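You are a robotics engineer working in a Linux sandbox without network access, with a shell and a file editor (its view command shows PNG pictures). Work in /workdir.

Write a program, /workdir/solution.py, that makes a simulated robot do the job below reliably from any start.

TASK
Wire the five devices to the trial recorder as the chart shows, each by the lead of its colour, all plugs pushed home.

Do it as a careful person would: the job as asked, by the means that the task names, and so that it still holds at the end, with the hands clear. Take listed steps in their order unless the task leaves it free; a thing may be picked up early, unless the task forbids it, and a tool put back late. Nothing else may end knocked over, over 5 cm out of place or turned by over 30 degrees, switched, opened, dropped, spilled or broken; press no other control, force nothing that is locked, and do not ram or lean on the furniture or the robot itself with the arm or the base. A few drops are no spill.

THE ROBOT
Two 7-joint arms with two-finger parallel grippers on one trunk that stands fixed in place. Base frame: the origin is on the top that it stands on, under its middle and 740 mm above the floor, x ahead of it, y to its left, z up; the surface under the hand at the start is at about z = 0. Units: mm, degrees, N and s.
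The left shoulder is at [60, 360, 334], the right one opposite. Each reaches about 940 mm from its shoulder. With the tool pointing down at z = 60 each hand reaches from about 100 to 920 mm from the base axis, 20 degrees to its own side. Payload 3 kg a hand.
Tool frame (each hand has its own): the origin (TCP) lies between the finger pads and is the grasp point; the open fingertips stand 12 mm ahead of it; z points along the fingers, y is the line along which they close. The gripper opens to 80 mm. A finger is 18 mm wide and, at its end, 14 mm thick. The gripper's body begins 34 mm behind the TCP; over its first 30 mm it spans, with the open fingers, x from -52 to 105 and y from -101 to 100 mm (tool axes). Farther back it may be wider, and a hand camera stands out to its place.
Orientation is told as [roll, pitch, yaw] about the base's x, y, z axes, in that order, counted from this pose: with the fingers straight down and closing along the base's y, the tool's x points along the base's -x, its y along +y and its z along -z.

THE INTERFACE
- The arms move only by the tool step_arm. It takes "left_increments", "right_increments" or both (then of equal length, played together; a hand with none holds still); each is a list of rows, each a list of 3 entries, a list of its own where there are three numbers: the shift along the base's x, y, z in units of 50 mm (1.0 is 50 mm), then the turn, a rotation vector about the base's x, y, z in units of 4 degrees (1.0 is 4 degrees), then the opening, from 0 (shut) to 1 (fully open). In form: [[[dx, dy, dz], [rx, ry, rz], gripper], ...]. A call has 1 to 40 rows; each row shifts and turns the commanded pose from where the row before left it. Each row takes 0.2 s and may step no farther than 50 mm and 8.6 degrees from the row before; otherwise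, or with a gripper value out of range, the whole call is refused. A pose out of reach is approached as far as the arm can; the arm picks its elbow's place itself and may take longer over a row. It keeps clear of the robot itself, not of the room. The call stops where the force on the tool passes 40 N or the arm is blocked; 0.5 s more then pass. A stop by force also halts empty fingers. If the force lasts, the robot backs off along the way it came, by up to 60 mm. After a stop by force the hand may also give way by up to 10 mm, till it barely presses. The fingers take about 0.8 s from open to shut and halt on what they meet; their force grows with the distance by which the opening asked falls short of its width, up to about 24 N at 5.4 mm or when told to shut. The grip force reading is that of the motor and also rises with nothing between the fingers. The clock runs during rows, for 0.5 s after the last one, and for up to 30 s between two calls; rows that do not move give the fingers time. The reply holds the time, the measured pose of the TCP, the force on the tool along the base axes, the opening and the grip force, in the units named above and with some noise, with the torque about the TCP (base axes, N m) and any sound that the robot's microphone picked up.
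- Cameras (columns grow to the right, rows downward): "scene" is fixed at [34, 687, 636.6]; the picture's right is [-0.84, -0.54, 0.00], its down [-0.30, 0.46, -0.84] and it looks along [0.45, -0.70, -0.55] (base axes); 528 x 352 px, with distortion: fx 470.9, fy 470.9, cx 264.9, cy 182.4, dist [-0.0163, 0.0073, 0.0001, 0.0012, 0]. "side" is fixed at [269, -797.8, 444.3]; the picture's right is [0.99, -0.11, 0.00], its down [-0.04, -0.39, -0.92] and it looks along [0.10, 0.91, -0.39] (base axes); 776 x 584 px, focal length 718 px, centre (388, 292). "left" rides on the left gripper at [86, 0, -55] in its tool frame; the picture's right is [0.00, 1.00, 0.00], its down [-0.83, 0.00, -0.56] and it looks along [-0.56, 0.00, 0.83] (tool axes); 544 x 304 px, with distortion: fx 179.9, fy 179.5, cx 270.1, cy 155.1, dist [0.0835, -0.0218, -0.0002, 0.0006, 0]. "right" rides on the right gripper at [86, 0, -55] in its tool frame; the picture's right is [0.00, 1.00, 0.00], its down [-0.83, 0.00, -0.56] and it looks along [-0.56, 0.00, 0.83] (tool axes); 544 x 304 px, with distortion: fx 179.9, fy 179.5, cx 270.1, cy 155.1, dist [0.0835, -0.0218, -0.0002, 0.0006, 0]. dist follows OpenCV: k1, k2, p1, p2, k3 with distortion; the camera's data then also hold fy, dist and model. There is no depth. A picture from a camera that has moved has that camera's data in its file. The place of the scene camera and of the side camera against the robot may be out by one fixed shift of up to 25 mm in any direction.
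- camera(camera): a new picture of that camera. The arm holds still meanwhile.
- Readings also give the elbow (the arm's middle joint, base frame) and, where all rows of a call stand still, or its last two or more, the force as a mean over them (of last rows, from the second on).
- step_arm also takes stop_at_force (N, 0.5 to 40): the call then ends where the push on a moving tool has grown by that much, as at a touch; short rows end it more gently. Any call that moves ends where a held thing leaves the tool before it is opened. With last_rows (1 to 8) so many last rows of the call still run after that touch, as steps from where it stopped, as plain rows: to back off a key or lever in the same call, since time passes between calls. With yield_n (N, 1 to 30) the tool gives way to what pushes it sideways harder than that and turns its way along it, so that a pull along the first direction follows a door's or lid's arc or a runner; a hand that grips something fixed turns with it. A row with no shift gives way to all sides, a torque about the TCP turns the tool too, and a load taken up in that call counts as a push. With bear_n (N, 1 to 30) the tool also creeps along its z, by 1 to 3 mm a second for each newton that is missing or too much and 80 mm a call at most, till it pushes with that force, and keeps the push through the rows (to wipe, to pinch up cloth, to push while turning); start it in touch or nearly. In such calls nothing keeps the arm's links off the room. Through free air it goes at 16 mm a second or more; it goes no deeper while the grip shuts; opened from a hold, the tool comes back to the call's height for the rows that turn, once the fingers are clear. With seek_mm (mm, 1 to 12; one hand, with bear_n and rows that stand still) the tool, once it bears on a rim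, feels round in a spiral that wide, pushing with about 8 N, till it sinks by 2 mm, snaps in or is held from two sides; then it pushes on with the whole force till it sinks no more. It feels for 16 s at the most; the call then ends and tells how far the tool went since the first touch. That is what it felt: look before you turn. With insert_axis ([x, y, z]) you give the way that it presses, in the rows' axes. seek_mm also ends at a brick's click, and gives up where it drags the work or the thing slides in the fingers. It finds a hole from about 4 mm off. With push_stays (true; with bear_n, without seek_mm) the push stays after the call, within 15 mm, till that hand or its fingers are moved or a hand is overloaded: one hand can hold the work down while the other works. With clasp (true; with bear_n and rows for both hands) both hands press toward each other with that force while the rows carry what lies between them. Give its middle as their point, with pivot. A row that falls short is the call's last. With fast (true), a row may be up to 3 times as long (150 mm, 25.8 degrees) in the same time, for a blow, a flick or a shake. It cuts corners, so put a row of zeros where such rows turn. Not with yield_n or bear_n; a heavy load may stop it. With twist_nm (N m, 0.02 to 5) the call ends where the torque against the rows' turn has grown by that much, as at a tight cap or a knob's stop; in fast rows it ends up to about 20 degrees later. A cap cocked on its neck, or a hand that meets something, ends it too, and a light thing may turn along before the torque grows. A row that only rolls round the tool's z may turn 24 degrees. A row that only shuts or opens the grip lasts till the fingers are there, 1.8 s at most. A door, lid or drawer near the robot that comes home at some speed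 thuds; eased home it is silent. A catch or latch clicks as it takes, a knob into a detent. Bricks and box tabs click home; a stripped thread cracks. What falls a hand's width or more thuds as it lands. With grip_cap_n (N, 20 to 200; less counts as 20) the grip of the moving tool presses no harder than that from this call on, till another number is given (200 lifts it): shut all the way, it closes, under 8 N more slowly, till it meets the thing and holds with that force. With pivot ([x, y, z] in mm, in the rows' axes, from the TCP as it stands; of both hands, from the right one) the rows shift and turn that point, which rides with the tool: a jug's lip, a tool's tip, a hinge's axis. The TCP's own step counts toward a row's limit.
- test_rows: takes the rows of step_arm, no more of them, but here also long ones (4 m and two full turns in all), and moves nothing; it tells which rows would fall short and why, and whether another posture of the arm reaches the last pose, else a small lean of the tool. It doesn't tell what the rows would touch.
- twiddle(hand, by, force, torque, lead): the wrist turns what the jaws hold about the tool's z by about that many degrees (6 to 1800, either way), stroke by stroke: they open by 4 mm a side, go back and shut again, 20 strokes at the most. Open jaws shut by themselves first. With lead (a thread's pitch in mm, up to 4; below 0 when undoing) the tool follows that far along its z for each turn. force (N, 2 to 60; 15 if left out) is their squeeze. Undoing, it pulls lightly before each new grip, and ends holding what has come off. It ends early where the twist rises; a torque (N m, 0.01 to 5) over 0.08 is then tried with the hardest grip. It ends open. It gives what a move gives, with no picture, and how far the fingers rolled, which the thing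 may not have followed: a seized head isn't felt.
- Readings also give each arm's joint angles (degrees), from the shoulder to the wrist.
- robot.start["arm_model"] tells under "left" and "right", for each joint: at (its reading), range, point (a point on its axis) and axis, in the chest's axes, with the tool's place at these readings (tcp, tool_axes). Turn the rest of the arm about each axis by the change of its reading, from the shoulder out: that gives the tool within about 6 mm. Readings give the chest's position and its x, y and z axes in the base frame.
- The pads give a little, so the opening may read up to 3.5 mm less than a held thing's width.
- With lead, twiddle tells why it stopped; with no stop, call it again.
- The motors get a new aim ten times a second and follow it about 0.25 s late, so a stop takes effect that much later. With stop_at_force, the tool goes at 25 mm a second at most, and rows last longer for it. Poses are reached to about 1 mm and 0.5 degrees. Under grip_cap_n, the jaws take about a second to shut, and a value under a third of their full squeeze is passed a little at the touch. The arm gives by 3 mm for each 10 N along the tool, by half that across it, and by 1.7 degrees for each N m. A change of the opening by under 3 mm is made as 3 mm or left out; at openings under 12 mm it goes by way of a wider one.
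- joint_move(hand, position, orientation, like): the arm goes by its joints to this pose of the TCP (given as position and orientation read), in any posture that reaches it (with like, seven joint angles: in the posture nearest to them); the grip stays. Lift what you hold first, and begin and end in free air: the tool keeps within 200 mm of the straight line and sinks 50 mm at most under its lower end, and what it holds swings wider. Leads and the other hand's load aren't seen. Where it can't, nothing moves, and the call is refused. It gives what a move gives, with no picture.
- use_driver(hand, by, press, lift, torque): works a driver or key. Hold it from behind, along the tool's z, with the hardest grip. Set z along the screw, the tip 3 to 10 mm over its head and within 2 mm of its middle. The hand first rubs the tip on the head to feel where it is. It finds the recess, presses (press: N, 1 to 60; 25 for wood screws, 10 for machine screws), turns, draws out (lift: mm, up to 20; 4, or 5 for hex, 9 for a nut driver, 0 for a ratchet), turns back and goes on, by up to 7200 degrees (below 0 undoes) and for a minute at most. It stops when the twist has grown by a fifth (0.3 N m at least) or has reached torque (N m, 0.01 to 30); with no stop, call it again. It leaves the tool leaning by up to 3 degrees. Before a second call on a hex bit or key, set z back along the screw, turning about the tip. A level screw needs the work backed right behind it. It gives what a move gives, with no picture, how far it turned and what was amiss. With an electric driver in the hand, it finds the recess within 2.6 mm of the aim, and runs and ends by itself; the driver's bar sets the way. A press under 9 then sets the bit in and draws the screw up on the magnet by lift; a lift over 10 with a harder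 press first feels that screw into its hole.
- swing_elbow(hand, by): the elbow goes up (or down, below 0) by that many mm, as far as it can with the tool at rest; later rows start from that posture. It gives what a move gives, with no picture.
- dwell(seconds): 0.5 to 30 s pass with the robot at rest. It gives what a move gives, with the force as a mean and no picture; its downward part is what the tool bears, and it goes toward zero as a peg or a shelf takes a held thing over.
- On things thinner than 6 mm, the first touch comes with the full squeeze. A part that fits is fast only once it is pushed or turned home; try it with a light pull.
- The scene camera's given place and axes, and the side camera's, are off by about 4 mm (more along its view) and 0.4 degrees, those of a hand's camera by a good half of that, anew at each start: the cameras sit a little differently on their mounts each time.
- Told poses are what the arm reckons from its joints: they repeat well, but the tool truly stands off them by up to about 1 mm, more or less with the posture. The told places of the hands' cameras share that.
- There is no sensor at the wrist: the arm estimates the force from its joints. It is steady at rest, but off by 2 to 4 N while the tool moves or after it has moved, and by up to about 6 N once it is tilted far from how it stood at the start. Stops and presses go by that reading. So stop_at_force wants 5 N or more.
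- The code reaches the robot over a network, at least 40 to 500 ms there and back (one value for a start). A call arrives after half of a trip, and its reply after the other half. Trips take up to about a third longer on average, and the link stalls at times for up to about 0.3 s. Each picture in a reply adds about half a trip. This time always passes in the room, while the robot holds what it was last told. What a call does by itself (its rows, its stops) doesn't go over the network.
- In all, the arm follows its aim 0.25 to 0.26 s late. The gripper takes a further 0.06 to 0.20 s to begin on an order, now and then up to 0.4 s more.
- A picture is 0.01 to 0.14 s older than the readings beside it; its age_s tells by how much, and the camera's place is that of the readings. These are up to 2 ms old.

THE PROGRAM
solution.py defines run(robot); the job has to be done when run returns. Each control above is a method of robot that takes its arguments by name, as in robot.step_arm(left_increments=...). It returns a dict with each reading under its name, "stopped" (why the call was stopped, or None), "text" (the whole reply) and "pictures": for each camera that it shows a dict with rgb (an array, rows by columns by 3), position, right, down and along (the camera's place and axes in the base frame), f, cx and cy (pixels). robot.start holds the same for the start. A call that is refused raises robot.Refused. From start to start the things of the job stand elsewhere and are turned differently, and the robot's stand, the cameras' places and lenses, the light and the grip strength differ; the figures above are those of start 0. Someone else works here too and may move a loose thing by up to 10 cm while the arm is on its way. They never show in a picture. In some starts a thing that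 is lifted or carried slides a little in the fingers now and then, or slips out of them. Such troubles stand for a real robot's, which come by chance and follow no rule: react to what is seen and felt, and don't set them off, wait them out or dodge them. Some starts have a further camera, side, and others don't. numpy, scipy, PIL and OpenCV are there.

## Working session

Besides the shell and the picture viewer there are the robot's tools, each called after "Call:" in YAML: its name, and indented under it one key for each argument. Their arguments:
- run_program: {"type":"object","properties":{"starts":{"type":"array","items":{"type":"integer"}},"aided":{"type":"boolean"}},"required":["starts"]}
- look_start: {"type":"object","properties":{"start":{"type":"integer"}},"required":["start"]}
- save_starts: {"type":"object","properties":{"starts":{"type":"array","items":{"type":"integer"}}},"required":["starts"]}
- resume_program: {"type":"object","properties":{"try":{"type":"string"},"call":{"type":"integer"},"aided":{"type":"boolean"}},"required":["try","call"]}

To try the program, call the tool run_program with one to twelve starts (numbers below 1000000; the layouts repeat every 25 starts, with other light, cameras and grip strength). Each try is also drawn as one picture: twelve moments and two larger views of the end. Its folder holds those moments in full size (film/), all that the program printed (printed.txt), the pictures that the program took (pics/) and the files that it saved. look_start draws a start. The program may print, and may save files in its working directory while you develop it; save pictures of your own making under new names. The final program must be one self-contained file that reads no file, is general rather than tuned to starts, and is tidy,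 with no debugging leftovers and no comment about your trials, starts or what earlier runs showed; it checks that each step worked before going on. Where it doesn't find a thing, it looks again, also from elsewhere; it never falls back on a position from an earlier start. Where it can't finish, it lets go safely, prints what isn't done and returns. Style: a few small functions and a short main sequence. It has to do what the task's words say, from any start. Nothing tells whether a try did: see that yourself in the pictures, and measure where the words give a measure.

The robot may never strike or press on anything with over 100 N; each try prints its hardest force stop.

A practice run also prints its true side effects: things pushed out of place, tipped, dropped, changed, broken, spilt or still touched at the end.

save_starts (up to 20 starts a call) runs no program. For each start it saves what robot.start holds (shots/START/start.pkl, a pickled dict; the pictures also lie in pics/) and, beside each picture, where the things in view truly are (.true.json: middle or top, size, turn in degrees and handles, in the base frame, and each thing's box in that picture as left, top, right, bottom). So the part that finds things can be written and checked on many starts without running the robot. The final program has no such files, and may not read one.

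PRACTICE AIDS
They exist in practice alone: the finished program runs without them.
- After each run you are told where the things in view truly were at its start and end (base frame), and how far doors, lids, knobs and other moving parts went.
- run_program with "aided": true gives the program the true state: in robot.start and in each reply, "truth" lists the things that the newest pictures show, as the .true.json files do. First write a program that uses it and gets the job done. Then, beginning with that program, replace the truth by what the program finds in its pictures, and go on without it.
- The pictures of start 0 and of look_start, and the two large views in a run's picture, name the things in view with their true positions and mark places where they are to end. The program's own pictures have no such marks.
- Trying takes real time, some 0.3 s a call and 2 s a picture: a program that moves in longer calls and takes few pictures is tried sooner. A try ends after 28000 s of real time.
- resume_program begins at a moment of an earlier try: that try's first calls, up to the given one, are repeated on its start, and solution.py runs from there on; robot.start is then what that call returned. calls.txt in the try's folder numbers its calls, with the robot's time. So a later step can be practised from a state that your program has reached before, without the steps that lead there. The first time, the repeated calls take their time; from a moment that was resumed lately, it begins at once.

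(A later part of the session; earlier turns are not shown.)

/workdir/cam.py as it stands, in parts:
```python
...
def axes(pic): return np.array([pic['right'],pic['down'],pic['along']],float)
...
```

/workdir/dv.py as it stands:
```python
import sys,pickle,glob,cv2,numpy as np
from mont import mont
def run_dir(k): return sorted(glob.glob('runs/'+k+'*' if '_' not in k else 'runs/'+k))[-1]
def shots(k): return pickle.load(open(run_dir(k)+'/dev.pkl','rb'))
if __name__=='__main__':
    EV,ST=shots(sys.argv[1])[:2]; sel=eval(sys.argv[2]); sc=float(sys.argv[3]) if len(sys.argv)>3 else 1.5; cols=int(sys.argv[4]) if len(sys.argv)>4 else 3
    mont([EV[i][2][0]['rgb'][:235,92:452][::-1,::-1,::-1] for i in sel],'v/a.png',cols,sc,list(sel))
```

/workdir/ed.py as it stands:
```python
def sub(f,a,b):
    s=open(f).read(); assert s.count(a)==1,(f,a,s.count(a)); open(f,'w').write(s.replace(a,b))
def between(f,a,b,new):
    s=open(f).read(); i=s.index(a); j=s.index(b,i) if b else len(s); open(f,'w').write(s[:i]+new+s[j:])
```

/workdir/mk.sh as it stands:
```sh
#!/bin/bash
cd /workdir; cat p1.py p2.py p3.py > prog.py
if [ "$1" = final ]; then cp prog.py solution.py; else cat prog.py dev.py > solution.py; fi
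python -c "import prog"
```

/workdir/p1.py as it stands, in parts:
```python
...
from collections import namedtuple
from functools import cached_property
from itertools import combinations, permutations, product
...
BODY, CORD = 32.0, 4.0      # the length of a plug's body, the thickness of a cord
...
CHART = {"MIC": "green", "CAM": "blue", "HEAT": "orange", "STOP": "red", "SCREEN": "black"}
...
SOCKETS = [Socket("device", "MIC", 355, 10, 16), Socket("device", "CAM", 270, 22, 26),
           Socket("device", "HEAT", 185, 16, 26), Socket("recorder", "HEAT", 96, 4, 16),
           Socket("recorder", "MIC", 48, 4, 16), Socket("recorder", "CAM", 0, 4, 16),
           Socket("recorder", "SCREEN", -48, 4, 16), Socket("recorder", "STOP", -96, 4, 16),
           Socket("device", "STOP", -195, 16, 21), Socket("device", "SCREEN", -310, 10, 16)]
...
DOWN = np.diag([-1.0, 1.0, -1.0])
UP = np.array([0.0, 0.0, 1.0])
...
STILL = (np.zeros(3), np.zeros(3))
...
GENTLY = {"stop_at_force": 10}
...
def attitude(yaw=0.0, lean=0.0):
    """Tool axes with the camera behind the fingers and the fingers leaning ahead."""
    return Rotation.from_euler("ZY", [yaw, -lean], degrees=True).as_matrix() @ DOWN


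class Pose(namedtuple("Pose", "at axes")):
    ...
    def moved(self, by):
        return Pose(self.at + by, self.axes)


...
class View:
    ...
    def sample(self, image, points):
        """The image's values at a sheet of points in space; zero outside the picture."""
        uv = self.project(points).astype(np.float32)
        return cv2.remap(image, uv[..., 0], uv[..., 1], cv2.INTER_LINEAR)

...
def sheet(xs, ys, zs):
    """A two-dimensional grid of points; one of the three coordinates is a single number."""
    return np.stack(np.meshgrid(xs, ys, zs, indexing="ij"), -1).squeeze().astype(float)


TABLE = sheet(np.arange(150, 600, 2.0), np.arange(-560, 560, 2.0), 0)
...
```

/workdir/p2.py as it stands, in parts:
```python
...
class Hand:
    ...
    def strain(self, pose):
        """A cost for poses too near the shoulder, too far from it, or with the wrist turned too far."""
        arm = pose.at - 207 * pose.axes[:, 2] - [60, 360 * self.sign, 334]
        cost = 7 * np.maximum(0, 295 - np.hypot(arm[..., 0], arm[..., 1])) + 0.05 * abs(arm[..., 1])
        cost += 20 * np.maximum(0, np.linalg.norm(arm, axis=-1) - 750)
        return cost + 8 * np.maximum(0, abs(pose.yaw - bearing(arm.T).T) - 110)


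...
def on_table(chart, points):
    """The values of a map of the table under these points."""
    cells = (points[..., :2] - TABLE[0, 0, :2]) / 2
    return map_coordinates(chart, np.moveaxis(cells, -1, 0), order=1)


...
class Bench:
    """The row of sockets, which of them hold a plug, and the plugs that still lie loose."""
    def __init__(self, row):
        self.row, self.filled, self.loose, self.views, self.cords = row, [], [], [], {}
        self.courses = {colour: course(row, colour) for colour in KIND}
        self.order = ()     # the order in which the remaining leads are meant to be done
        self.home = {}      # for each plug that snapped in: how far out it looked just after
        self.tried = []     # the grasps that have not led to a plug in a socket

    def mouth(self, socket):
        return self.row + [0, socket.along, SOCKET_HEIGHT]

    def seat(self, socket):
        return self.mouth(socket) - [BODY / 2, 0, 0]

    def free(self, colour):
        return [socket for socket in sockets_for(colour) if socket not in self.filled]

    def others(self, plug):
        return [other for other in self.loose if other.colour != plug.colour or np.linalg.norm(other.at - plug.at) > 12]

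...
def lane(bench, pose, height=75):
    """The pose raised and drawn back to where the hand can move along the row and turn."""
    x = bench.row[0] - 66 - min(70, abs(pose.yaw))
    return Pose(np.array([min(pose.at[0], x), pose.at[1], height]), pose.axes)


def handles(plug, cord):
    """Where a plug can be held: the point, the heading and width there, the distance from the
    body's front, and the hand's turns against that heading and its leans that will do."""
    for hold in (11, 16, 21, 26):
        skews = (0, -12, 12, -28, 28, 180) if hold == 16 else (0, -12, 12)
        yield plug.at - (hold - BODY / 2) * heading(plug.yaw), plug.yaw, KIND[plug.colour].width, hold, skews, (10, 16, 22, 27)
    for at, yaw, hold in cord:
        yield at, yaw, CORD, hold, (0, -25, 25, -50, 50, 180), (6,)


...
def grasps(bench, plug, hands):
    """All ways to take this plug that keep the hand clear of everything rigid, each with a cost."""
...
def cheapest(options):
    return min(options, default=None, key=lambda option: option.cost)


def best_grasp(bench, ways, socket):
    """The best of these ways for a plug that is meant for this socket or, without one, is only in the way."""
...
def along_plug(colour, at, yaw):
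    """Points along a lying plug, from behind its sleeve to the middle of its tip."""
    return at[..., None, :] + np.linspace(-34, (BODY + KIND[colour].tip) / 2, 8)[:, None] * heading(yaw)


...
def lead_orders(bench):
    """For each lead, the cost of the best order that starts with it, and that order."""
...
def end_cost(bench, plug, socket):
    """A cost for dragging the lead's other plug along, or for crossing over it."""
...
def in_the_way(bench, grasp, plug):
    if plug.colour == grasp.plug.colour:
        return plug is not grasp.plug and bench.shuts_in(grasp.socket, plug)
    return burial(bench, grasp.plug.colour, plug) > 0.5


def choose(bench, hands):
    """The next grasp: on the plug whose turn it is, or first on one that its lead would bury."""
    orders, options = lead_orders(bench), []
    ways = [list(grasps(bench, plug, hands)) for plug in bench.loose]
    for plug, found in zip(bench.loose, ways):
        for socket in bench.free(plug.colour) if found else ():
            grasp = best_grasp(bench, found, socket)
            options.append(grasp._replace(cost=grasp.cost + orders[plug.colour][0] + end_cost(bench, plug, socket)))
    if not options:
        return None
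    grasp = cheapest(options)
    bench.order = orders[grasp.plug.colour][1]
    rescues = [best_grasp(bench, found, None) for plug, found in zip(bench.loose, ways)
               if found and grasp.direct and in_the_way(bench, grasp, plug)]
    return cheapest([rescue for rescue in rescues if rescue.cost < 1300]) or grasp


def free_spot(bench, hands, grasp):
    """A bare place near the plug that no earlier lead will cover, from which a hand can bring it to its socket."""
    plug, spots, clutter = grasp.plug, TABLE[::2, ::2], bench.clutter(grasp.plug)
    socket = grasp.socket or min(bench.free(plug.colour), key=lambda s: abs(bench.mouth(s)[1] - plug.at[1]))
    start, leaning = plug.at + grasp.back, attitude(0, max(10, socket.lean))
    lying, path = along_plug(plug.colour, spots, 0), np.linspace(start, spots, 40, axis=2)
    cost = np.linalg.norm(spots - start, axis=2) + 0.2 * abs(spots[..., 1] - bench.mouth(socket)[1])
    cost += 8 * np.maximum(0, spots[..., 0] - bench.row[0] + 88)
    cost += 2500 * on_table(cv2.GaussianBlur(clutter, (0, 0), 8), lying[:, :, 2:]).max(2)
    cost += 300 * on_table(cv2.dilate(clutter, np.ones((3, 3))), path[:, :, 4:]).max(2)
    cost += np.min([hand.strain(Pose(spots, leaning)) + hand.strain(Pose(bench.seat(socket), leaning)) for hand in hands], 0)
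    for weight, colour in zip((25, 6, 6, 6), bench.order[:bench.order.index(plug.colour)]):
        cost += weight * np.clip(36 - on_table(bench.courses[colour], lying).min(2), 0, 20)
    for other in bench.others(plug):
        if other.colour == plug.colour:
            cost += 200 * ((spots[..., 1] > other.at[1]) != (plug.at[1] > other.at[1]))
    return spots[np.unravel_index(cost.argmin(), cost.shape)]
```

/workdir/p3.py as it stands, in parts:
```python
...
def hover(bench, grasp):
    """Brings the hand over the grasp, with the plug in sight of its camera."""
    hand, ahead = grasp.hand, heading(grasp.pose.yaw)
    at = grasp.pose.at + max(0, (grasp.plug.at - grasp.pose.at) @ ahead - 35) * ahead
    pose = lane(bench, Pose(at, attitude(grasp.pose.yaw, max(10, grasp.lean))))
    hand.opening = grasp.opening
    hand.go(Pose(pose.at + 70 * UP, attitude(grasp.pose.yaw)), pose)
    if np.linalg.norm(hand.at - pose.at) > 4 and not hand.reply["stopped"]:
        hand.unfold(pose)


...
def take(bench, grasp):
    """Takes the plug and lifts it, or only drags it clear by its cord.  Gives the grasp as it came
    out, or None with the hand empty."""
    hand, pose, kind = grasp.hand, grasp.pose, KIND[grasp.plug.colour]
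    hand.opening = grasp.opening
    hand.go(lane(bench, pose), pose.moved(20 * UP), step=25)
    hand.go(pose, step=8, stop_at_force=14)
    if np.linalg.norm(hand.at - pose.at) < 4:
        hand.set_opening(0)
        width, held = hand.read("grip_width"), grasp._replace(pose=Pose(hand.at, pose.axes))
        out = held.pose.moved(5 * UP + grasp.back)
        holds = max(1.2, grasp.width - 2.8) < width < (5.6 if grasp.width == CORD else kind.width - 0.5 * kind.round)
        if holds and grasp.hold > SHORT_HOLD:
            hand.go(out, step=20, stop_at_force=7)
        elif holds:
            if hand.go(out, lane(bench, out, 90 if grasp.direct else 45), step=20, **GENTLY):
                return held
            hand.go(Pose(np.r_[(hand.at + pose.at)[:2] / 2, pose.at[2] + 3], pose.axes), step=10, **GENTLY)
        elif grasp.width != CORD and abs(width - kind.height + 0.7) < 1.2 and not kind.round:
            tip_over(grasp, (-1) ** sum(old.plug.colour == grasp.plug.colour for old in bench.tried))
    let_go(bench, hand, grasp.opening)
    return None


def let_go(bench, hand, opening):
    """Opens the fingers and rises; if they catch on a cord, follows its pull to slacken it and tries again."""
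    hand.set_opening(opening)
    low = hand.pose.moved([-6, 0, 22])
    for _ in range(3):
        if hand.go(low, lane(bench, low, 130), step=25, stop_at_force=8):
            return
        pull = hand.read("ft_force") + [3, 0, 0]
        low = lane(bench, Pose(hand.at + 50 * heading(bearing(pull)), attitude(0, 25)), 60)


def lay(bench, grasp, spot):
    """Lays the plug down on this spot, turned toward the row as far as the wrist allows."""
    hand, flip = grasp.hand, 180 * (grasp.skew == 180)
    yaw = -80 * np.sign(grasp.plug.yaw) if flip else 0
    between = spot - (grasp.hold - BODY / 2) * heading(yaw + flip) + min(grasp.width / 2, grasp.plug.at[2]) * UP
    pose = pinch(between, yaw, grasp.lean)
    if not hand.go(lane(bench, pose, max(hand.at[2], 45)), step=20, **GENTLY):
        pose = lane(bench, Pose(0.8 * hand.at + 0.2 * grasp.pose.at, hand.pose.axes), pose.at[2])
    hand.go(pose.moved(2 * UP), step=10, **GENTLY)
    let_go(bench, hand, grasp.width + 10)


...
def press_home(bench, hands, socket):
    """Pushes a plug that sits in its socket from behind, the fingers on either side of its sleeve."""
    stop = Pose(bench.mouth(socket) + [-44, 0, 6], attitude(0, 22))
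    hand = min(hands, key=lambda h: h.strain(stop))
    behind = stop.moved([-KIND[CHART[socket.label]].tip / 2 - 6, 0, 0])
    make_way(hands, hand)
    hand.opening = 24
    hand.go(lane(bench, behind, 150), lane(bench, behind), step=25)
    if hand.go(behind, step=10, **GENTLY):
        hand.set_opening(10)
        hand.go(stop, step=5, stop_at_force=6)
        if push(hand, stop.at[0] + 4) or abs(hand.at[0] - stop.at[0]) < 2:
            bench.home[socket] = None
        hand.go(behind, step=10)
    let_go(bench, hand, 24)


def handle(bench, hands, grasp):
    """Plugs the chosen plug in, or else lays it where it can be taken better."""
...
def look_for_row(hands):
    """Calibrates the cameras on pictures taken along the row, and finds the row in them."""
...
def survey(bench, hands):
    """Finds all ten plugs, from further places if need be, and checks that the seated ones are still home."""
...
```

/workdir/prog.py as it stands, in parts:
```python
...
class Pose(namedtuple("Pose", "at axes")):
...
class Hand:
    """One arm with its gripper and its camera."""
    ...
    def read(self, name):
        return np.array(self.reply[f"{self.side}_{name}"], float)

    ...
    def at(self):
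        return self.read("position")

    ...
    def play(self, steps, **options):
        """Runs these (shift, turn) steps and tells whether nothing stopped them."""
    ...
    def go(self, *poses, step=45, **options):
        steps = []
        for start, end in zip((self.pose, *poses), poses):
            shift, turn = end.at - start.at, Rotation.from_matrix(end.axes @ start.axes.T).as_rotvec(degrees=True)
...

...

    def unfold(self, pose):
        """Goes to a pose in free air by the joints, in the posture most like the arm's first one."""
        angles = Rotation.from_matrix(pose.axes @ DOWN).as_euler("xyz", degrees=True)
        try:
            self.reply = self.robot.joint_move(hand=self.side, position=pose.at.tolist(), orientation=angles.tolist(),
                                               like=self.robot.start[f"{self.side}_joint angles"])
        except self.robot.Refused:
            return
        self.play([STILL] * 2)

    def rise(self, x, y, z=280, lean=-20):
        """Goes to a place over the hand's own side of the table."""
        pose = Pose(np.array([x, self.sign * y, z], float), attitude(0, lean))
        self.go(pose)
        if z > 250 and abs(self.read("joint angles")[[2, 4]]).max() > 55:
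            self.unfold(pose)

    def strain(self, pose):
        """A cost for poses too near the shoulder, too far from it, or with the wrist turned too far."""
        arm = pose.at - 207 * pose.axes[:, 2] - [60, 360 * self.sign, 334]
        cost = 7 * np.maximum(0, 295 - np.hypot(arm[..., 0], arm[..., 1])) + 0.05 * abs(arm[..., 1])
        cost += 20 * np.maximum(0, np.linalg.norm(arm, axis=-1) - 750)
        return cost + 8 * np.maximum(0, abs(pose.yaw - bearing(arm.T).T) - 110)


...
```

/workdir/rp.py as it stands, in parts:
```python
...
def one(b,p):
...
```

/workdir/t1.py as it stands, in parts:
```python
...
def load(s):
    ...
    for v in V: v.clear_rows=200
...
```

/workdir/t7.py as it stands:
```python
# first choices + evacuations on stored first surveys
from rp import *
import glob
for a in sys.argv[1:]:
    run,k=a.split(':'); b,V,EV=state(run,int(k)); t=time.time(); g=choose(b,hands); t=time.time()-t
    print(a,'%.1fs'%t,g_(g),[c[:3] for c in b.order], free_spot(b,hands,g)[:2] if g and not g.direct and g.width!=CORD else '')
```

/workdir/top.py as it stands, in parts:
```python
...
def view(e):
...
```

Call:
resume_program:
  try: "020_start4"
  call: 34

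```text
start 4: the program ran to its end; ended at 70 s after 1 calls; force stops 1, the hardest at 48 N; side effects: none; picture: runs/021_start4/film.png
truly, at the start (base frame, mm): green lead middle [227.0, 18.0, 3.0]; green plug middle [341.0, 87.0, 8.0], turned -70.0 degrees; green plug middle [358.0, 42.0, 8.0], turned -70.0 degrees; blue lead middle [294.0, 295.0, 3.0]; blue plug middle [419.0, 287.0, 7.0], turned -104.0 degrees; blue plug middle [407.0, 241.0, 7.0], turned -104.0 degrees; orange lead middle [331.0, 5.0, 5.0]; orange plug middle [459.0, 12.0, 7.0], turned -107.0 degrees; orange plug middle [444.0, -33.0, 7.0], turned -107.0 degrees; red lead middle [353.0, -241.0, 3.0]; red plug middle [481.0, -285.0, 8.0], turned -123.0 degrees; red plug middle [455.0, -325.0, 8.0], turned -123.0 degrees; black lead middle [305.0, -140.0, 3.0]; black plug middle [421.0, -183.0, 6.0], turned -122.0 degrees; black plug middle [396.0, -223.0, 6.0], turned -122.0 degrees; wiring chart middle [730.0, -31.0, 173.0], turned -90.0 degrees
truly, at the end (base frame, mm): green lead middle [227.0, 18.0, 3.0]; green plug middle [341.0, 87.0, 8.0], turned -70.0 degrees; green plug middle [358.0, 42.0, 8.0], turned -70.0 degrees; blue lead middle [294.0, 295.0, 3.0]; blue plug middle [419.0, 287.0, 7.0], turned -104.0 degrees; blue plug middle [407.0, 241.0, 7.0], turned -104.0 degrees; orange lead middle [331.0, 5.0, 5.0]; orange plug middle [459.0, 12.0, 7.0], turned -107.0 degrees; orange plug middle [444.0, -33.0, 7.0], turned -107.0 degrees; red lead middle [331.0, -318.0, 3.0]; red plug middle [481.0, -283.0, 8.0], turned -92.0 degrees; red plug middle [433.0, -407.0, 8.0], turned -111.0 degrees; black lead middle [305.0, -140.0, 3.0]; black plug middle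 [421.0, -183.0, 6.0], turned -122.0 degrees; black plug middle [396.0, -223.0, 6.0], turned -122.0 degrees; wiring chart middle [730.0, -31.0, 173.0], turned -90.0 degrees
t: 67.1
left_position: [409.7, 440.1, 300.0]
left_orientation: [-0.1, 20.1, 0.2]
left_ft_force: [0.5, 1.6, 0.2]
left_wrist_torque: [-0.18, -0.04, 0.09]
left_grip_width: 80.0
left_gripper_force: 0.0
left_joint angles: [0.8, -19.1, -11.2, 140.9, -6.8, 77.8, -6.3]
left_elbow: [33.9, 375.9, 659.1]
right_position: [364.4, -386.6, 135.3]
right_orientation: [0.2, -5.3, 0.5]
right_ft_force: [-1.2, -0.1, -1.8]
right_wrist_torque: [0.04, -0.1, 0.04]
right_grip_width: 79.7
right_gripper_force: 0.1
right_joint angles: [66.7, 21.6, -85.3, 150.2, -131.6, -32.0, 119.6]
right_elbow: [184.2, -280.0, 625.1]
right hand out of reach, approached as far as the arm can: row 1 (row 1: joint 6, 7 at its end (1 is at the shoulder); short by 32.0 mm and 3.0 degrees)
right joints allow a turn about the tool's z of: [0.0, -360.0]
chest position: [0.1, -0.0, 334.0]
chest axes: [[1.0, 0.0, 0.0], [0.0, 1.0, 0.0], [0.0, 0.0, 1.0]]
t: 69.5
left_position: [409.7, 440.2, 300.0]
left_orientation: [-0.1, 20.1, 0.2]
left_ft_force: [0.3, 1.1, -0.7]
left_wrist_torque: [-0.13, -0.05, 0.05]
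left_grip_width: 80.0
left_gripper_force: 0.1
left_joint angles: [0.8, -19.1, -11.2, 140.9, -6.8, 77.8, -6.3]
left_elbow: [33.9, 375.9, 659.1]
right_position: [525.7, -347.5, 142.4]
right_orientation: [-13.6, -25.8, 0.9]
right_ft_force: [-2.6, 0.6, -1.9]
right_wrist_torque: [0.0, -0.03, 0.04]
right_grip_width: 79.7
right_gripper_force: 0.4
right_joint angles: [53.7, 9.8, -58.2, 147.9, -81.7, 4.0, 80.8]
right_elbow: [173.7, -323.1, 638.1]
chest position: [0.1, -0.0, 334.0]
chest axes: [[1.0, 0.0001, 0.0], [-0.0001, 1.0, 0.0], [0.0, 0.0, 1.0]]
stops so far: 1, the hardest at 48 N
stopped (right hand): the force on the tool passed its limit at 48 N (the readings are from after the stop); the commanded pose is now the measured one
```

```bash
cd /workdir && cat kin.py | head -40; cat > fk.py <<'EOF'
import pickle,numpy as np
from scipy.spatial.transform import Rotation as R
from scipy.optimize import least_squares
S=pickle.load(open('shots/4/start.pkl','rb'))
def fk(side,q):
    m=S['arm_model'][side]; at,ax=np.array(m['tcp']),np.array(m['tool_axes']).T
    for a,b,p,u in list(zip(q,m['at'],m['point'],m['axis']))[::-1]:
        r=R.from_rotvec(np.radians(a-b)*np.array(u)).as_matrix(); at=r@(at-p)+p; ax=r@ax
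    return at+[0,0,334],ax
if __name__=='__main__':
    from prog import attitude
    q0=np.array([66.7, 21.6, -85.3, 150.2, -131.6, -32.0, 119.6]); print(fk('right',q0))
    def ik(at,ax,q):
        f=lambda x:np.r_[fk('right',x)[0]-at,200*R.from_matrix(fk('right',x)[1]@ax.T).as_rotvec(),0.3*x[2]]
        return least_squares(f,q).x
    for z in (15,45,75,130,200,280):
        print(z,[ (x,lean,ik([x,-360,z],attitude(0,lean),[0,-10,0,130,0,60,0])[[3,5]].round().tolist()) for x,lean in ((370,6),(400,10),(400,22),(440,22),(370,-15))])
    q1=ik([410,-190,280],attitude(0,-20),[0,-10,0,130,0,60,0]); print(q1.round())
    for t in np.linspace(0,1,9): print(fk('right',q0+t*(q1-q0))[0].round(),end=' ')
EOF
python fk.py
```

```text
import numpy as np, pickle
from scipy.spatial.transform import Rotation as Rot
def rotm(a,t):
    K=np.array([[0,-a[2],a[1]],[a[2],0,-a[0]],[-a[1],a[0],0]]); return np.eye(3)+np.sin(t)*K+(1-np.cos(t))*K@K
class Kin:
    def __init__(s,m,chest):
        s.at=np.array(m['at']); s.lim=np.array(m['range']); s.pt=np.array(m['point'])+chest; s.ax=np.array(m['axis']); s.ax/=np.linalg.norm(s.ax,axis=1,keepdims=True)
        s.tcp=np.array(m['tcp'])+chest; s.R=np.array(m['tool_axes']).T
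    def fk(s,q):
        R=np.eye(3); t=np.zeros(3); pts=[]; axs=[]
        for i in range(7):
            pts.append(R@s.pt[i]+t); axs.append(R@s.ax[i])
            M=rotm(s.ax[i],np.radians(q[i]-s.at[i])); t=t+R@(s.pt[i]-M@s.pt[i]); R=R@M
        return R@s.tcp+t,R@s.R,np.array(pts),np.array(axs)
    def ik(s,p,R,q0,it=100,margin=2):
        q=np.array(q0,float)
        for k in range(it):
            t,M,pts,axs=s.fk(q)
            e=np.r_[(p-t)/300,Rot.from_matrix(R@M.T).as_rotvec()]
            if np.linalg.norm(e)<1e-3: return q,True
            J=np.r_[np.cross(axs,t-pts).T/300,axs.T]
            w=np.ones(7)
            for _ in range(3):
                Jw=J*w; dq=w*np.degrees(Jw.T@np.linalg.solve(Jw@Jw.T+1e-4*np.eye(6),e))
                bad=((q<=s.lim[:,0]+margin+1e-6)&(dq<0))|((q>=s.lim[:,1]-margin-1e-6)&(dq>0))
                if not bad.any(): break
                w[bad]=0
            q=np.clip(q+dq*min(1,15/max(1e-9,abs(dq).max())),s.lim[:,0]+margin,s.lim[:,1]-margin)
        return q,False
(array([ 364.97156291, -386.64657142,  135.90281944]), array([[-0.99564402, -0.00930273,  0.09281028],
       [-0.00890265,  0.99994923,  0.00472132],
       [-0.09284948,  0.00387444, -0.99567628]]))
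15 [(370, 6, [170.0, -16.0]), (400, 10, [167.0, -19.0]), (400, 22, [169.0, -42.0]), (440, 22, [163.0, -35.0]), (370, -15, [159.0, 19.0])]
45 [(370, 6, [173.0, -9.0]), (400, 10, [169.0, -13.0]), (400, 22, [172.0, -36.0]), (440, 22, [166.0, -30.0]), (370, -15, [161.0, 25.0])]
75 [(370, 6, [174.0, -2.0]), (400, 10, [171.0, -6.0]), (400, 22, [175.0, -29.0]), (440, 22, [169.0, -25.0]), (370, -15, [162.0, 30.0])]
130 [(370, 6, [176.0, 14.0]), (400, 10, [173.0, 8.0]), (400, 22, [179.0, -14.0]), (440, 22, [172.0, -12.0]), (370, -15, [162.0, 42.0])]
200 [(370, 6, [174.0, 33.0]), (400, 10, [172.0, 26.0]), (400, 22, [179.0, 8.0]), (440, 22, [172.0, 6.0]), (370, -15, [160.0, 56.0])]
280 [(370, 6, [168.0, 51.0]), (400, 10, [166.0, 44.0]), (400, 22, [175.0, 30.0]), (440, 22, [168.0, 25.0]), (370, -15, [154.0, 71.0])]
[ 22. -13.  -0. 138.   8.  73.  19.]
[ 365. -387.  136.] [ 442. -364.  126.] [ 505. -351.  136.] [ 545. -346.  155.] [ 560. -342.  177.] [ 550. -329.  199.] [ 518. -300.  220.] [ 470. -252.  245.] [ 410. -190.  280.] 
```

```bash
cd /workdir && cat prog.py > solution.py && cat >> solution.py <<'EOF'

def run(robot):
    side = "right" if robot.start["right_position"][2] < 200 else "left"
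    h = Hand(robot, side)
    print(h.at, h.read("joint angles"))
    for dx, z, yaw, lean in ((0,300,0,35),(0,300,0,20),(-80,300,0,35),(60,300,0,35),(0,300,30,35),(0,300,-30,35),(-80,280,0,50)):
        end = Pose(np.r_[h.at[0] + dx, h.at[1], z], attitude(yaw, lean)); start = h.pose
        shift, turn = end.at - start.at, Rotation.from_matrix(end.axes @ start.axes.T).as_rotvec(degrees=True)
        r = robot.test_rows(**{side + "_increments": [[(shift / 400).tolist(), (turn / 32).tolist(), 1]] * 8})
        print(dx, z, yaw, lean, r["text"][:300])
    for i in range(2):
        r = robot.swing_elbow(hand=side, by=60); print(r[side + "_joint angles"], r[side + "_position"])
EOF
```

```text
(no output)
```

Call:
resume_program:
  try: "020_start4"
  call: 34

```text
start 4: the program ran to its end; ended at 71 s after 9 calls; force stops 0; side effects: none; picture: runs/022_start4/film.png
truly, at the start (base frame, mm): green lead middle [227.0, 18.0, 3.0]; green plug middle [341.0, 87.0, 8.0], turned -70.0 degrees; green plug middle [358.0, 42.0, 8.0], turned -70.0 degrees; blue lead middle [294.0, 295.0, 3.0]; blue plug middle [419.0, 287.0, 7.0], turned -104.0 degrees; blue plug middle [407.0, 241.0, 7.0], turned -104.0 degrees; orange lead middle [331.0, 5.0, 5.0]; orange plug middle [459.0, 12.0, 7.0], turned -107.0 degrees; orange plug middle [444.0, -33.0, 7.0], turned -107.0 degrees; red lead middle [353.0, -241.0, 3.0]; red plug middle [481.0, -285.0, 8.0], turned -123.0 degrees; red plug middle [455.0, -325.0, 8.0], turned -123.0 degrees; black lead middle [305.0, -140.0, 3.0]; black plug middle [421.0, -183.0, 6.0], turned -122.0 degrees; black plug middle [396.0, -223.0, 6.0], turned -122.0 degrees; wiring chart middle [730.0, -31.0, 173.0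], turned -90.0 degrees
truly, at the end (base frame, mm): green lead middle [227.0, 18.0, 3.0]; green plug middle [341.0, 87.0, 8.0], turned -70.0 degrees; green plug middle [358.0, 42.0, 8.0], turned -70.0 degrees; blue lead middle [294.0, 295.0, 3.0]; blue plug middle [419.0, 287.0, 7.0], turned -104.0 degrees; blue plug middle [407.0, 241.0, 7.0], turned -104.0 degrees; orange lead middle [331.0, 5.0, 5.0]; orange plug middle [459.0, 12.0, 7.0], turned -107.0 degrees; orange plug middle [444.0, -33.0, 7.0], turned -107.0 degrees; red lead middle [331.0, -318.0, 3.0]; red plug middle [481.0, -283.0, 8.0], turned -92.0 degrees; red plug middle [433.0, -407.0, 8.0], turned -111.0 degrees; black lead middle [305.0, -140.0, 3.0]; black plug middle [421.0, -183.0, 6.0], turned -122.0 degrees; black plug middle [396.0, -223.0, 6.0], turned -122.0 degrees
[ 364.4 -386.6  135.3] [  66.7   21.6  -85.3  150.2 -131.6  -32.   119.6]
0 300 0 35 right hand would fall short: row 8 (row 8: joint 3, 6, 7 at its end (1 is at the shoulder); short by 16.0 mm and 3.0 degrees; another posture of the arm reaches the last pose)
0 300 0 20 right hand would fall short: row 1, 2, 3, 4, 5, 6, 7, 8 (row 1: joint 6, 7 at its end (1 is at the shoulder); short by 12.0 mm and 1.0 degrees; another posture of the arm reaches the last pose)
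-80 300 0 35 right hand would fall short: row 6, 7, 8 (row 6: joint 3, 6, 7 at its end (1 is at the shoulder); short by 24.0 mm and 4.0 degrees; no clear posture reaches the last pose from here; it does with the tool turned by [9.0, -11.0, 6.0] degrees about the base axes)
60 300 0 35 every row is in reach
0 300 30 35 right hand would fall short: row 5, 6, 7, 8 (row 5: joint 3, 6 at its end (1 is at the shoulder); short by 10.0 mm and 2.0 degrees; another posture of the arm reaches the last pose)
0 300 -30 35 right hand would fall short: row 2, 3, 4, 5, 6, 7, 8 (row 2: joint 6, 7 at its end (1 is at the shoulder); short by 22.0 mm and 5.0 degrees; another posture of the arm reaches the last pose)
-80 280 0 50 right hand would fall short: row 5, 6, 7, 8 (row 5: joint 3, 4 at its end (1 is at the shoulder); short by 18.0 mm and 5.0 degrees; no clear posture reaches the last pose from here; it does with the tool turned by [-7.0, 11.0, -8.0] degrees about the base axes)
[66.7, 21.6, -85.3, 150.2, -131.6, -32.0, 119.6] [364.5, -386.5, 135.3]
[66.7, 21.6, -85.3, 150.2, -131.6, -32.0, 119.6] [364.5, -386.6, 135.3]
```

```bash
cd /workdir && cat > e1.py <<'EOF'
from ed import *
between('p2.py','    def unfold(self, pose):','    def strain(self, pose):','''    def unfold(self, pose):
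        """Goes to a pose by the joints, in the posture most like the arm's first one.  The hand
        swings wide on the way, so it first climbs above the equipment."""
        if self.at[2] < 250:
            self.go(Pose(np.r_[self.at[:2] + [40, 0], 300], attitude(0, 35)))
        if self.at[2] < 250:
            return
        angles = Rotation.from_matrix(pose.axes @ DOWN).as_euler("xyz", degrees=True)
        with suppress(self.robot.Refused):
            self.reply = self.robot.joint_move(hand=self.side, position=pose.at.tolist(), orientation=angles.tolist(),
                                               like=self.robot.start[f"{self.side}_joint angles"])
            self.play([STILL] * 2)

    def rise(self, x, y, z=280, lean=-20):
        """Goes to a place over the hand's own side of the table."""
        pose = Pose(np.array([x, self.sign * y, z], float), attitude(0, lean))
        self.go(pose)
        if z > 250 and abs(self.read("joint angles")[[2, 4]]).max() > 55:
            self.unfold(pose)

''')
sub('p1.py','from functools import','from contextlib import suppress\nfrom functools import')
EOF
python e1.py; ./mk.sh; cat prog.py > solution.py && cat >> solution.py <<'EOF'

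def run(robot):
    side = "right" if robot.start["right_position"][2] < 200 else "left"
    h = Hand(robot, side)
    print(h.at, h.read("joint angles").tolist())
    h.go(Pose(np.r_[h.at[:2] + [40, 0], 300], attitude(0, 35)))
    print(h.at, h.read("joint angles").tolist())
    h.unfold(Pose(np.array([410, h.sign * 190, 280.]), attitude(0, -20)))
    print(h.at, h.read("joint angles").tolist())
EOF
```

```text
(no output)
```

Call:
resume_program:
  try: "020_start4"
  call: 34

```text
start 4: the program ran to its end; ended at 75 s after 3 calls; force stops 0; side effects: none; picture: runs/023_start4/film.png
truly, at the start (base frame, mm): green lead middle [227.0, 18.0, 3.0]; green plug middle [341.0, 87.0, 8.0], turned -70.0 degrees; green plug middle [358.0, 42.0, 8.0], turned -70.0 degrees; blue lead middle [294.0, 295.0, 3.0]; blue plug middle [419.0, 287.0, 7.0], turned -104.0 degrees; blue plug middle [407.0, 241.0, 7.0], turned -104.0 degrees; orange lead middle [331.0, 5.0, 5.0]; orange plug middle [459.0, 12.0, 7.0], turned -107.0 degrees; orange plug middle [444.0, -33.0, 7.0], turned -107.0 degrees; red lead middle [353.0, -241.0, 3.0]; red plug middle [481.0, -285.0, 8.0], turned -123.0 degrees; red plug middle [455.0, -325.0, 8.0], turned -123.0 degrees; black lead middle [305.0, -140.0, 3.0]; black plug middle [421.0, -183.0, 6.0], turned -122.0 degrees; black plug middle [396.0, -223.0, 6.0], turned -122.0 degrees; wiring chart middle [730.0, -31.0, 173.0], turned -90.0 degrees
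truly, at the end (base frame, mm): green lead middle [227.0, 18.0, 3.0]; green plug middle [341.0, 87.0, 8.0], turned -70.0 degrees; green plug middle [358.0, 42.0, 8.0], turned -70.0 degrees; blue lead middle [294.0, 295.0, 3.0]; blue plug middle [419.0, 287.0, 7.0], turned -104.0 degrees; blue plug middle [407.0, 241.0, 7.0], turned -104.0 degrees; orange lead middle [331.0, 5.0, 5.0]; orange plug middle [459.0, 12.0, 7.0], turned -107.0 degrees; orange plug middle [444.0, -33.0, 7.0], turned -107.0 degrees; red lead middle [331.0, -318.0, 3.0]; red plug middle [481.0, -283.0, 8.0], turned -92.0 degrees; red plug middle [433.0, -407.0, 8.0], turned -111.0 degrees; black lead middle [305.0, -140.0, 3.0]; black plug middle [421.0, -183.0, 6.0], turned -122.0 degrees; black plug middle [396.0, -223.0, 6.0], turned -122.0 degrees; wiring chart middle [730.0, -31.0, 173.0], turned -90.0 degrees
[ 364.4 -386.6  135.3] [66.7, 21.6, -85.3, 150.2, -131.6, -32.0, 119.6]
[ 404.3 -386.4  300.6] [131.8, 31.8, -158.3, 155.5, -126.1, -32.8, 112.7]
[ 409.9 -189.7  279.5] [99.4, -42.5, -70.2, 137.2, -26.8, 79.2, 50.8]
```

```bash
cd /workdir && python - <<'EOF'
from fk import *
q0=np.array([131.8, 31.8, -158.3, 155.5, -126.1, -32.8, 112.7]);q1=np.array([99.4, -42.5, -70.2, 137.2, -26.8, 79.2, 50.8])
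for t in np.linspace(0,1,9): print(fk('right',q0+t*(q1-q0))[0].round(),end=' ')
EOF
cat >> solution.py <<'EOF'
    print(h.read("elbow"))
    h.unfold(Pose(np.array([410, h.sign * 190, 280.]), attitude(0, -20)))
    print(h.at, h.read("joint angles").tolist(), h.read("elbow"))
    h.reply = robot.swing_elbow(hand=side, by=200)
    print(h.at, h.read("joint angles").tolist(), h.read("elbow"), h.reply["text"][-300:])
EOF
```

```text
[ 405. -386.  301.] [ 466. -385.  265.] [ 510. -377.  228.] [ 536. -361.  195.] [ 542. -336.  171.] [ 531. -302.  161.] [ 503. -261.  173.] [ 462. -220.  212.] [ 410. -190.  280.] 
```

Call:
resume_program:
  try: "020_start4"
  call: 34

```text
start 4: the program ran to its end; ended at 79 s after 6 calls; force stops 0; side effects: none; picture: runs/024_start4/film.png
truly, at the start (base frame, mm): green lead middle [227.0, 18.0, 3.0]; green plug middle [341.0, 87.0, 8.0], turned -70.0 degrees; green plug middle [358.0, 42.0, 8.0], turned -70.0 degrees; blue lead middle [294.0, 295.0, 3.0]; blue plug middle [419.0, 287.0, 7.0], turned -104.0 degrees; blue plug middle [407.0, 241.0, 7.0], turned -104.0 degrees; orange lead middle [331.0, 5.0, 5.0]; orange plug middle [459.0, 12.0, 7.0], turned -107.0 degrees; orange plug middle [444.0, -33.0, 7.0], turned -107.0 degrees; red lead middle [353.0, -241.0, 3.0]; red plug middle [481.0, -285.0, 8.0], turned -123.0 degrees; red plug middle [455.0, -325.0, 8.0], turned -123.0 degrees; black lead middle [305.0, -140.0, 3.0]; black plug middle [421.0, -183.0, 6.0], turned -122.0 degrees; black plug middle [396.0, -223.0, 6.0], turned -122.0 degrees; wiring chart middle [730.0, -31.0, 173.0], turned -90.0 degrees
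truly, at the end (base frame, mm): green lead middle [227.0, 18.0, 3.0]; green plug middle [341.0, 87.0, 8.0], turned -70.0 degrees; green plug middle [358.0, 42.0, 8.0], turned -70.0 degrees; blue lead middle [294.0, 295.0, 3.0]; blue plug middle [419.0, 287.0, 7.0], turned -104.0 degrees; blue plug middle [407.0, 241.0, 7.0], turned -104.0 degrees; orange lead middle [331.0, 5.0, 5.0]; orange plug middle [459.0, 12.0, 7.0], turned -107.0 degrees; orange plug middle [444.0, -33.0, 7.0], turned -107.0 degrees; red lead middle [331.0, -318.0, 3.0]; red plug middle [481.0, -283.0, 8.0], turned -92.0 degrees; red plug middle [433.0, -407.0, 8.0], turned -111.0 degrees; black lead middle [305.0, -140.0, 3.0]; black plug middle [421.0, -183.0, 6.0], turned -122.0 degrees; black plug middle [396.0, -223.0, 6.0], turned -122.0 degrees; wiring chart middle [730.0, -31.0, 173.0], turned -90.0 degrees
[ 364.4 -386.6  135.3] [66.7, 21.6, -85.3, 150.2, -131.6, -32.0, 119.6]
[ 404.4 -386.2  300.6] [132.1, 31.7, -158.2, 155.3, -126.8, -32.7, 113.5]
[ 410. -190.  280.] [99.6, -42.4, -70.2, 137.0, -26.9, 79.6, 50.9]
[ 168.  -537.1  586. ]
[ 410.  -190.   280.1] [97.4, -38.9, -68.9, 137.3, -24.1, 78.1, 48.2] [ 159.1 -524.1  599.2]
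[ 409.9 -190.   279.9] [63.0, -16.5, -39.0, 138.6, -1.7, 72.5, 27.7] [  93.1 -409.2  655.2] idth: 79.7
right_gripper_force: 0.0
right_joint angles: [63.0, -16.5, -39.0, 138.6, -1.7, 72.5, 27.7]
right_elbow: [93.1, -409.2, 655.2]
right hand out of reach, approached as far as the arm can: row 1
chest position: [0.1, -0.0, 334.0]
chest axes: [[1.0, 0.0, 0.0], [0.0, 1.0, 0.0], [0.0, 0.0, 1.0]]
```

```bash
cd /workdir && cat > e1.py <<'EOF'
from ed import *
between('p2.py','    def unfold(self, pose):','    def strain(self, pose):','''    def unfold(self, pose):
        """Goes by the joints to the posture most like the arm's first one.  The hand swings wide
        on the way, so it first climbs above the equipment."""
        if self.at[2] < 270:
            self.go(Pose(np.r_[self.at[:2] + [40, 0], 320], attitude(0, 35)))
        if self.at[2] < 270:
            return
        angles = Rotation.from_matrix(pose.axes @ DOWN).as_euler("xyz", degrees=True)
        with suppress(self.robot.Refused):
            self.reply = self.robot.joint_move(hand=self.side, position=pose.at.tolist(), orientation=angles.tolist(),
                                               like=self.robot.start[f"{self.side}_joint angles"])
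            self.reply = self.robot.swing_elbow(hand=self.side, by=100)
        self.go(pose)

    def rise(self, x, y, z=280, lean=-20):
        """Goes to a place over the hand's own side of the table."""
        pose = Pose(np.array([x, self.sign * y, z], float), attitude(0, lean))
        self.go(pose)
        if z > 270 and (abs(self.read("joint angles")[[2, 4]]).max() > 55 or self.at[2] < 270):
            self.unfold(pose)

''')
sub('p2.py','''        cost = 7 * np.maximum(0, 295 - np.hypot(arm[..., 0], arm[..., 1])) + 0.05 * abs(arm[..., 1])
''','''        near = 315 - np.hypot(arm[..., 0], arm[..., 1])
        cost = 2 * np.maximum(0, near) + 5 * np.maximum(0, near - 20) + 0.05 * abs(arm[..., 1])
''')
sub('p2.py','''def handles(plug, cord):''','''def aloft(bench, pose):
    """The pose high over the lane, leaning back where there is room so that the arm needn't fold up."""
    at = lane(bench, pose, 135).at
    return Pose(at, attitude(pose.yaw, max(-20, (at[0] - bench.row[0] + 66) / 3)))


def handles(plug, cord):''')
sub('p3.py','''    hand.go(Pose(pose.at + 70 * UP, attitude(grasp.pose.yaw)), pose)
    if np.linalg.norm(hand.at - pose.at) > 4 and not hand.reply["stopped"]:
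        hand.unfold(pose)
''','''    hand.go(aloft(bench, pose), pose)
''')
sub('p3.py','low = hand.pose.moved([-6, 0, 22])','low = hand.pose.moved([-10, 0, 22])')
sub('p3.py','hand.go(low, lane(bench, low, 130), step=25','hand.go(low, aloft(bench, low), step=25')
sub('p3.py','hand.go(lane(bench, behind, 150), lane(bench, behind), step=25)','hand.go(aloft(bench, behind), lane(bench, behind), step=25)')
sub('p3.py','''            hand.go(Pose(np.r_[(hand.at + pose.at)[:2] / 2, pose.at[2] + 3], pose.axes), step=10, **GENTLY)
''','''            if hand.read("grip_width") > 1:
                hand.go(Pose(np.r_[(hand.at + pose.at)[:2] / 2, pose.at[2] + 3], pose.axes), step=10, **GENTLY)
''')
# spots
between('p2.py','def choose(bench, hands):',None,'''def free_spot(bench, hands, grasp):
    """A bare place near the plug that no earlier lead will cover, from which a hand can bring it to its socket."""
    plug, spots, clutter = grasp.plug, TABLE[::2, ::2], bench.clutter(grasp.plug)
    socket = grasp.socket or min(bench.free(plug.colour), key=lambda s: abs(bench.mouth(s)[1] - plug.at[1]))
    start, leaning = plug.at + grasp.back, attitude(0, max(10, socket.lean))
    lying, path = along_plug(plug.colour, spots, 0), np.linspace(start, spots, 40, axis=2)
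    distance = np.linalg.norm(spots - start, axis=2)
    cost = distance + (distance / 14) ** 2 + 0.2 * abs(spots[..., 1] - bench.mouth(socket)[1])
    cost += 0.7 * np.maximum(0, start[0] - spots[..., 0]) + 8 * np.maximum(0, spots[..., 0] - bench.row[0] + 88)
    cost += 2500 * on_table(cv2.GaussianBlur(clutter, (0, 0), 8), lying[:, :, 2:]).max(2)
    cost += 300 * on_table(cv2.dilate(clutter, np.ones((3, 3))), path[:, :, 4:]).max(2)
    cost += grasp.hand.strain(Pose(spots - [grasp.hold - BODY / 2, 0, 0], attitude(0, grasp.lean)))
    cost += np.min([hand.strain(Pose(spots, leaning)) + hand.strain(Pose(bench.seat(socket), leaning)) for hand in hands], 0)
    cost += sum(150 * np.exp(-((spots - old) ** 2).sum(2) / 800) for colour, old in bench.laid if colour == plug.colour)
    for weight, colour in zip((30, 6, 6, 6), bench.order[:bench.order.index(plug.colour)]):
        cost += weight * np.clip(36 - on_table(bench.courses[colour], lying).min(2), 0, 20)
    for other in bench.others(plug):
        if other.colour == plug.colour:
            cost += 200 * ((spots[..., 1] > other.at[1]) != (plug.at[1] > other.at[1]))
    return spots[np.unravel_index(cost.argmin(), cost.shape)]


def choose(bench, hands):
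    """The next grasp: on the plug whose turn it is, or first on one that its lead would bury."""
    orders, options = lead_orders(bench), []
    ways = [list(grasps(bench, plug, hands)) for plug in bench.loose]
    for plug, found in zip(bench.loose, ways):
        for socket in bench.free(plug.colour) if found else ():
            grasp = best_grasp(bench, found, socket)
            options.append(grasp._replace(cost=grasp.cost + orders[plug.colour][0] + end_cost(bench, plug, socket)))
    if not options:
        return None
    grasp = cheapest(options)
    bench.order = orders[grasp.plug.colour][1]
    rescues = [best_grasp(bench, found, None) for plug, found in zip(bench.loose, ways)
               if found and grasp.direct and in_the_way(bench, grasp, plug)]
    return cheapest([rescue for rescue in rescues if rescue.cost < 1300 and not in_the_way(
        bench, grasp, rescue.plug._replace(at=free_spot(bench, hands, rescue), yaw=0))]) or grasp
''')
sub('p2.py','''        self.tried = []     # the grasps that have not led to a plug in a socket
''','''        self.tried = []     # the grasps that have not led to a plug in a socket
        self.laid = []      # the colour and the spot of each plug that was laid down again
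''')
sub('p3.py','''    hand, flip = grasp.hand, 180 * (grasp.skew == 180)
''','''    hand, flip = grasp.hand, 180 * (grasp.skew == 180)
    bench.laid.append((grasp.plug.colour, spot))
''')
between('p3.py','def run(robot):',None,'''def wire(bench, hands):
    """Works until every plug is home or nothing more can be done."""
    for _ in range(50):
        survey(bench, hands)
        unsure = [socket for socket in bench.filled if socket not in bench.home]
        if unsure:
            for socket in unsure:
                press_home(bench, hands, socket)
        elif bench.loose and (grasp := choose(bench, hands)):
            handle(bench, hands, grasp)
        else:
            return
    survey(bench, hands)


def run(robot):
    hands = [Hand(robot, "left"), Hand(robot, "right")]
    row = look_for_row(hands)
    if row is None:
        print("Not done: the sockets were not found, so nothing is wired.")
        return
    bench = Bench(row)
    wire(bench, hands)
    bench.home.clear()      # a tug on a cord can ease a plug out a little, so all are pressed once more
    wire(bench, hands)
    for socket in SOCKETS:
        if socket not in bench.home:
            print(f"Not done: the {CHART[socket.label]} plug is not home in the {socket.unit}'s {socket.label} socket.")
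''')
EOF
python e1.py; ./mk.sh; python t7.py 020_start0:8,  2>/dev/null; python t7.py 020_start0:8 020_start0:17 020_start2:8 020_start2:11 020_start2:32 020_start4:8 020_start4:19 020_start4:39 020_start6:8 020_start11:8 020_start11:22 020_start12:8 020_start13:8 020_start14:8 020_start14:23 020_start15:8 020_start15:49 020_start16:8 020_start17:26 020_start18:8 020_start18:31
```

```text
020_start0:8 5.2s right black (452,-190) yaw-27 skew0 lean22 hold16 op34 cost526 -> ~aside back0 ['red', 'bla', 'gre', 'blu', 'ora'] [ 402. -148.]
020_start0:17 5.3s right red (400,-251) yaw-35 skew0 lean6 hold54 op17 cost587 -> ~aside back29 ['bla', 'gre', 'blu', 'ora', 'red'] 
020_start2:8 4.6s right orange (387,-47) yaw16 skew0 lean10 hold16 op30 cost496 -> ~aside back0 ['blu', 'gre', 'ora', 'bla', 'red'] [330. -56.]
020_start2:11 4.1s left green (348,27) yaw-10 skew0 lean10 hold16 op28 cost497 -> ~aside back0 ['blu', 'gre', 'ora', 'bla', 'red'] [274. -12.]
020_start2:32 1.7s right red (390,-363) yaw-28 skew0 lean10 hold16 op28 cost528 -> ~aside back0 ['bla', 'red'] [ 370. -512.]
020_start4:8 4.6s right red (445,-322) yaw-33 skew0 lean6 hold64 op17 cost586 -> ~aside back26 ['bla', 'gre', 'ora', 'blu', 'red'] 
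020_start4:19 3.9s left green (331,83) yaw20 skew0 lean10 hold16 op28 cost496 -> ~aside back0 ['ora', 'blu', 'gre', 'red'] [418.  92.]
020_start4:39 2.3s left green (361,147) yaw39 skew0 lean10 hold11 op28 cost763 -> ~aside back0 ['blu', 'gre', 'ora'] [442. 132.]
020_start6:8 4.0s left orange (430,10) yaw-25 skew0 lean10 hold16 op30 cost498 -> ~aside back0 ['blu', 'ora', 'bla', 'gre', 'red'] [446.  88.]
020_start11:8 3.8s right red (434,-249) yaw-29 skew0 lean10 hold16 op28 cost504 -> ~aside back0 ['bla', 'gre', 'ora', 'blu', 'red'] [ 422. -296.]
020_start11:22 3.5s left orange (427,69) yaw18 skew0 lean10 hold16 op30 cost496 -> ~aside back0 ['gre', 'ora', 'blu', 'red'] [422.  60.]
020_start12:8 4.2s left blue (434,279) yaw34 skew0 lean10 hold21 op30 cost496 -> ~aside back0 ['gre', 'blu', 'ora', 'bla', 'red'] [422. 392.]
020_start13:8 4.7s left blue (370,140) yaw33 skew0 lean10 hold16 op30 cost493 -> ~aside back0 ['gre', 'ora', 'blu', 'red', 'bla'] [430. 120.]
020_start14:8 4.9s left blue (426,296) yaw32 skew0 lean10 hold16 op30 cost485 -> ~aside back0 ['gre', 'ora', 'blu', 'red', 'bla'] [446. 240.]
020_start14:23 3.7s left black (382,-86) yaw26 skew0 lean6 hold84 op13 cost695 -> ~aside back70 ['red', 'ora', 'bla', 'blu'] 
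020_start15:8 3.9s left green (450,69) yaw-35 skew0 lean27 hold26 op28 cost3410 -> recMIC back0 ['gre', 'ora', 'bla', 'blu', 'red'] 
020_start15:49 1.7s left red (369,-325) yaw-33 skew0 lean10 hold16 op28 cost514 -> ~aside back0 ['bla', 'red'] [ 442. -276.]
020_start16:8 4.4s left green (411,70) yaw-12 skew0 lean10 hold16 op28 cost495 -> ~aside back0 ['ora', 'blu', 'gre', 'red', 'bla'] [298. 108.]
020_start17:26 1.7s right red (409,-200) yaw-32 skew0 lean10 hold16 op28 cost510 -> ~aside back0 ['bla', 'red'] [ 422. -296.]
020_start18:8 4.0s right red (399,-258) yaw-38 skew0 lean10 hold11 op28 cost559 -> ~aside back0 ['bla', 'ora', 'gre', 'blu', 'red'] [ 426. -356.]
020_start18:31 3.2s left green (404,202) yaw0 skew0 lean10 hold16 op28 cost502 -> ~aside back0 ['ora', 'gre', 'blu', 'red'] [418. 224.]
```

```bash
cd /workdir && python - <<'EOF' 2>/dev/null
from top import *
ims=[]
for run in ('020_start2','020_start14'):
    EV,ST=shots(run)[:2]
    G=sheet(np.arange(700,50,-2.),np.arange(800,-800,-2.),0)
    V=[view(e) for e in EV[8:10]]; V.sort(key=lambda v:-v.at[1])
    a,b=[v.sample(v.rgb,G) for v in V]; im=np.ascontiguousarray(np.where((G[...,1]>0)[...,None],a,b)[...,::-1])
    for y in (-560,560): cv2.line(im,(int((800-y)/2),0),(int((800-y)/2),400),(0,0,255))
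    cv2.line(im,(0,275),(800,275),(0,0,255))
    ims.append(im)
cv2.imwrite('v/a.png',np.hstack(ims))
EOF
```

```text
(no output)
```

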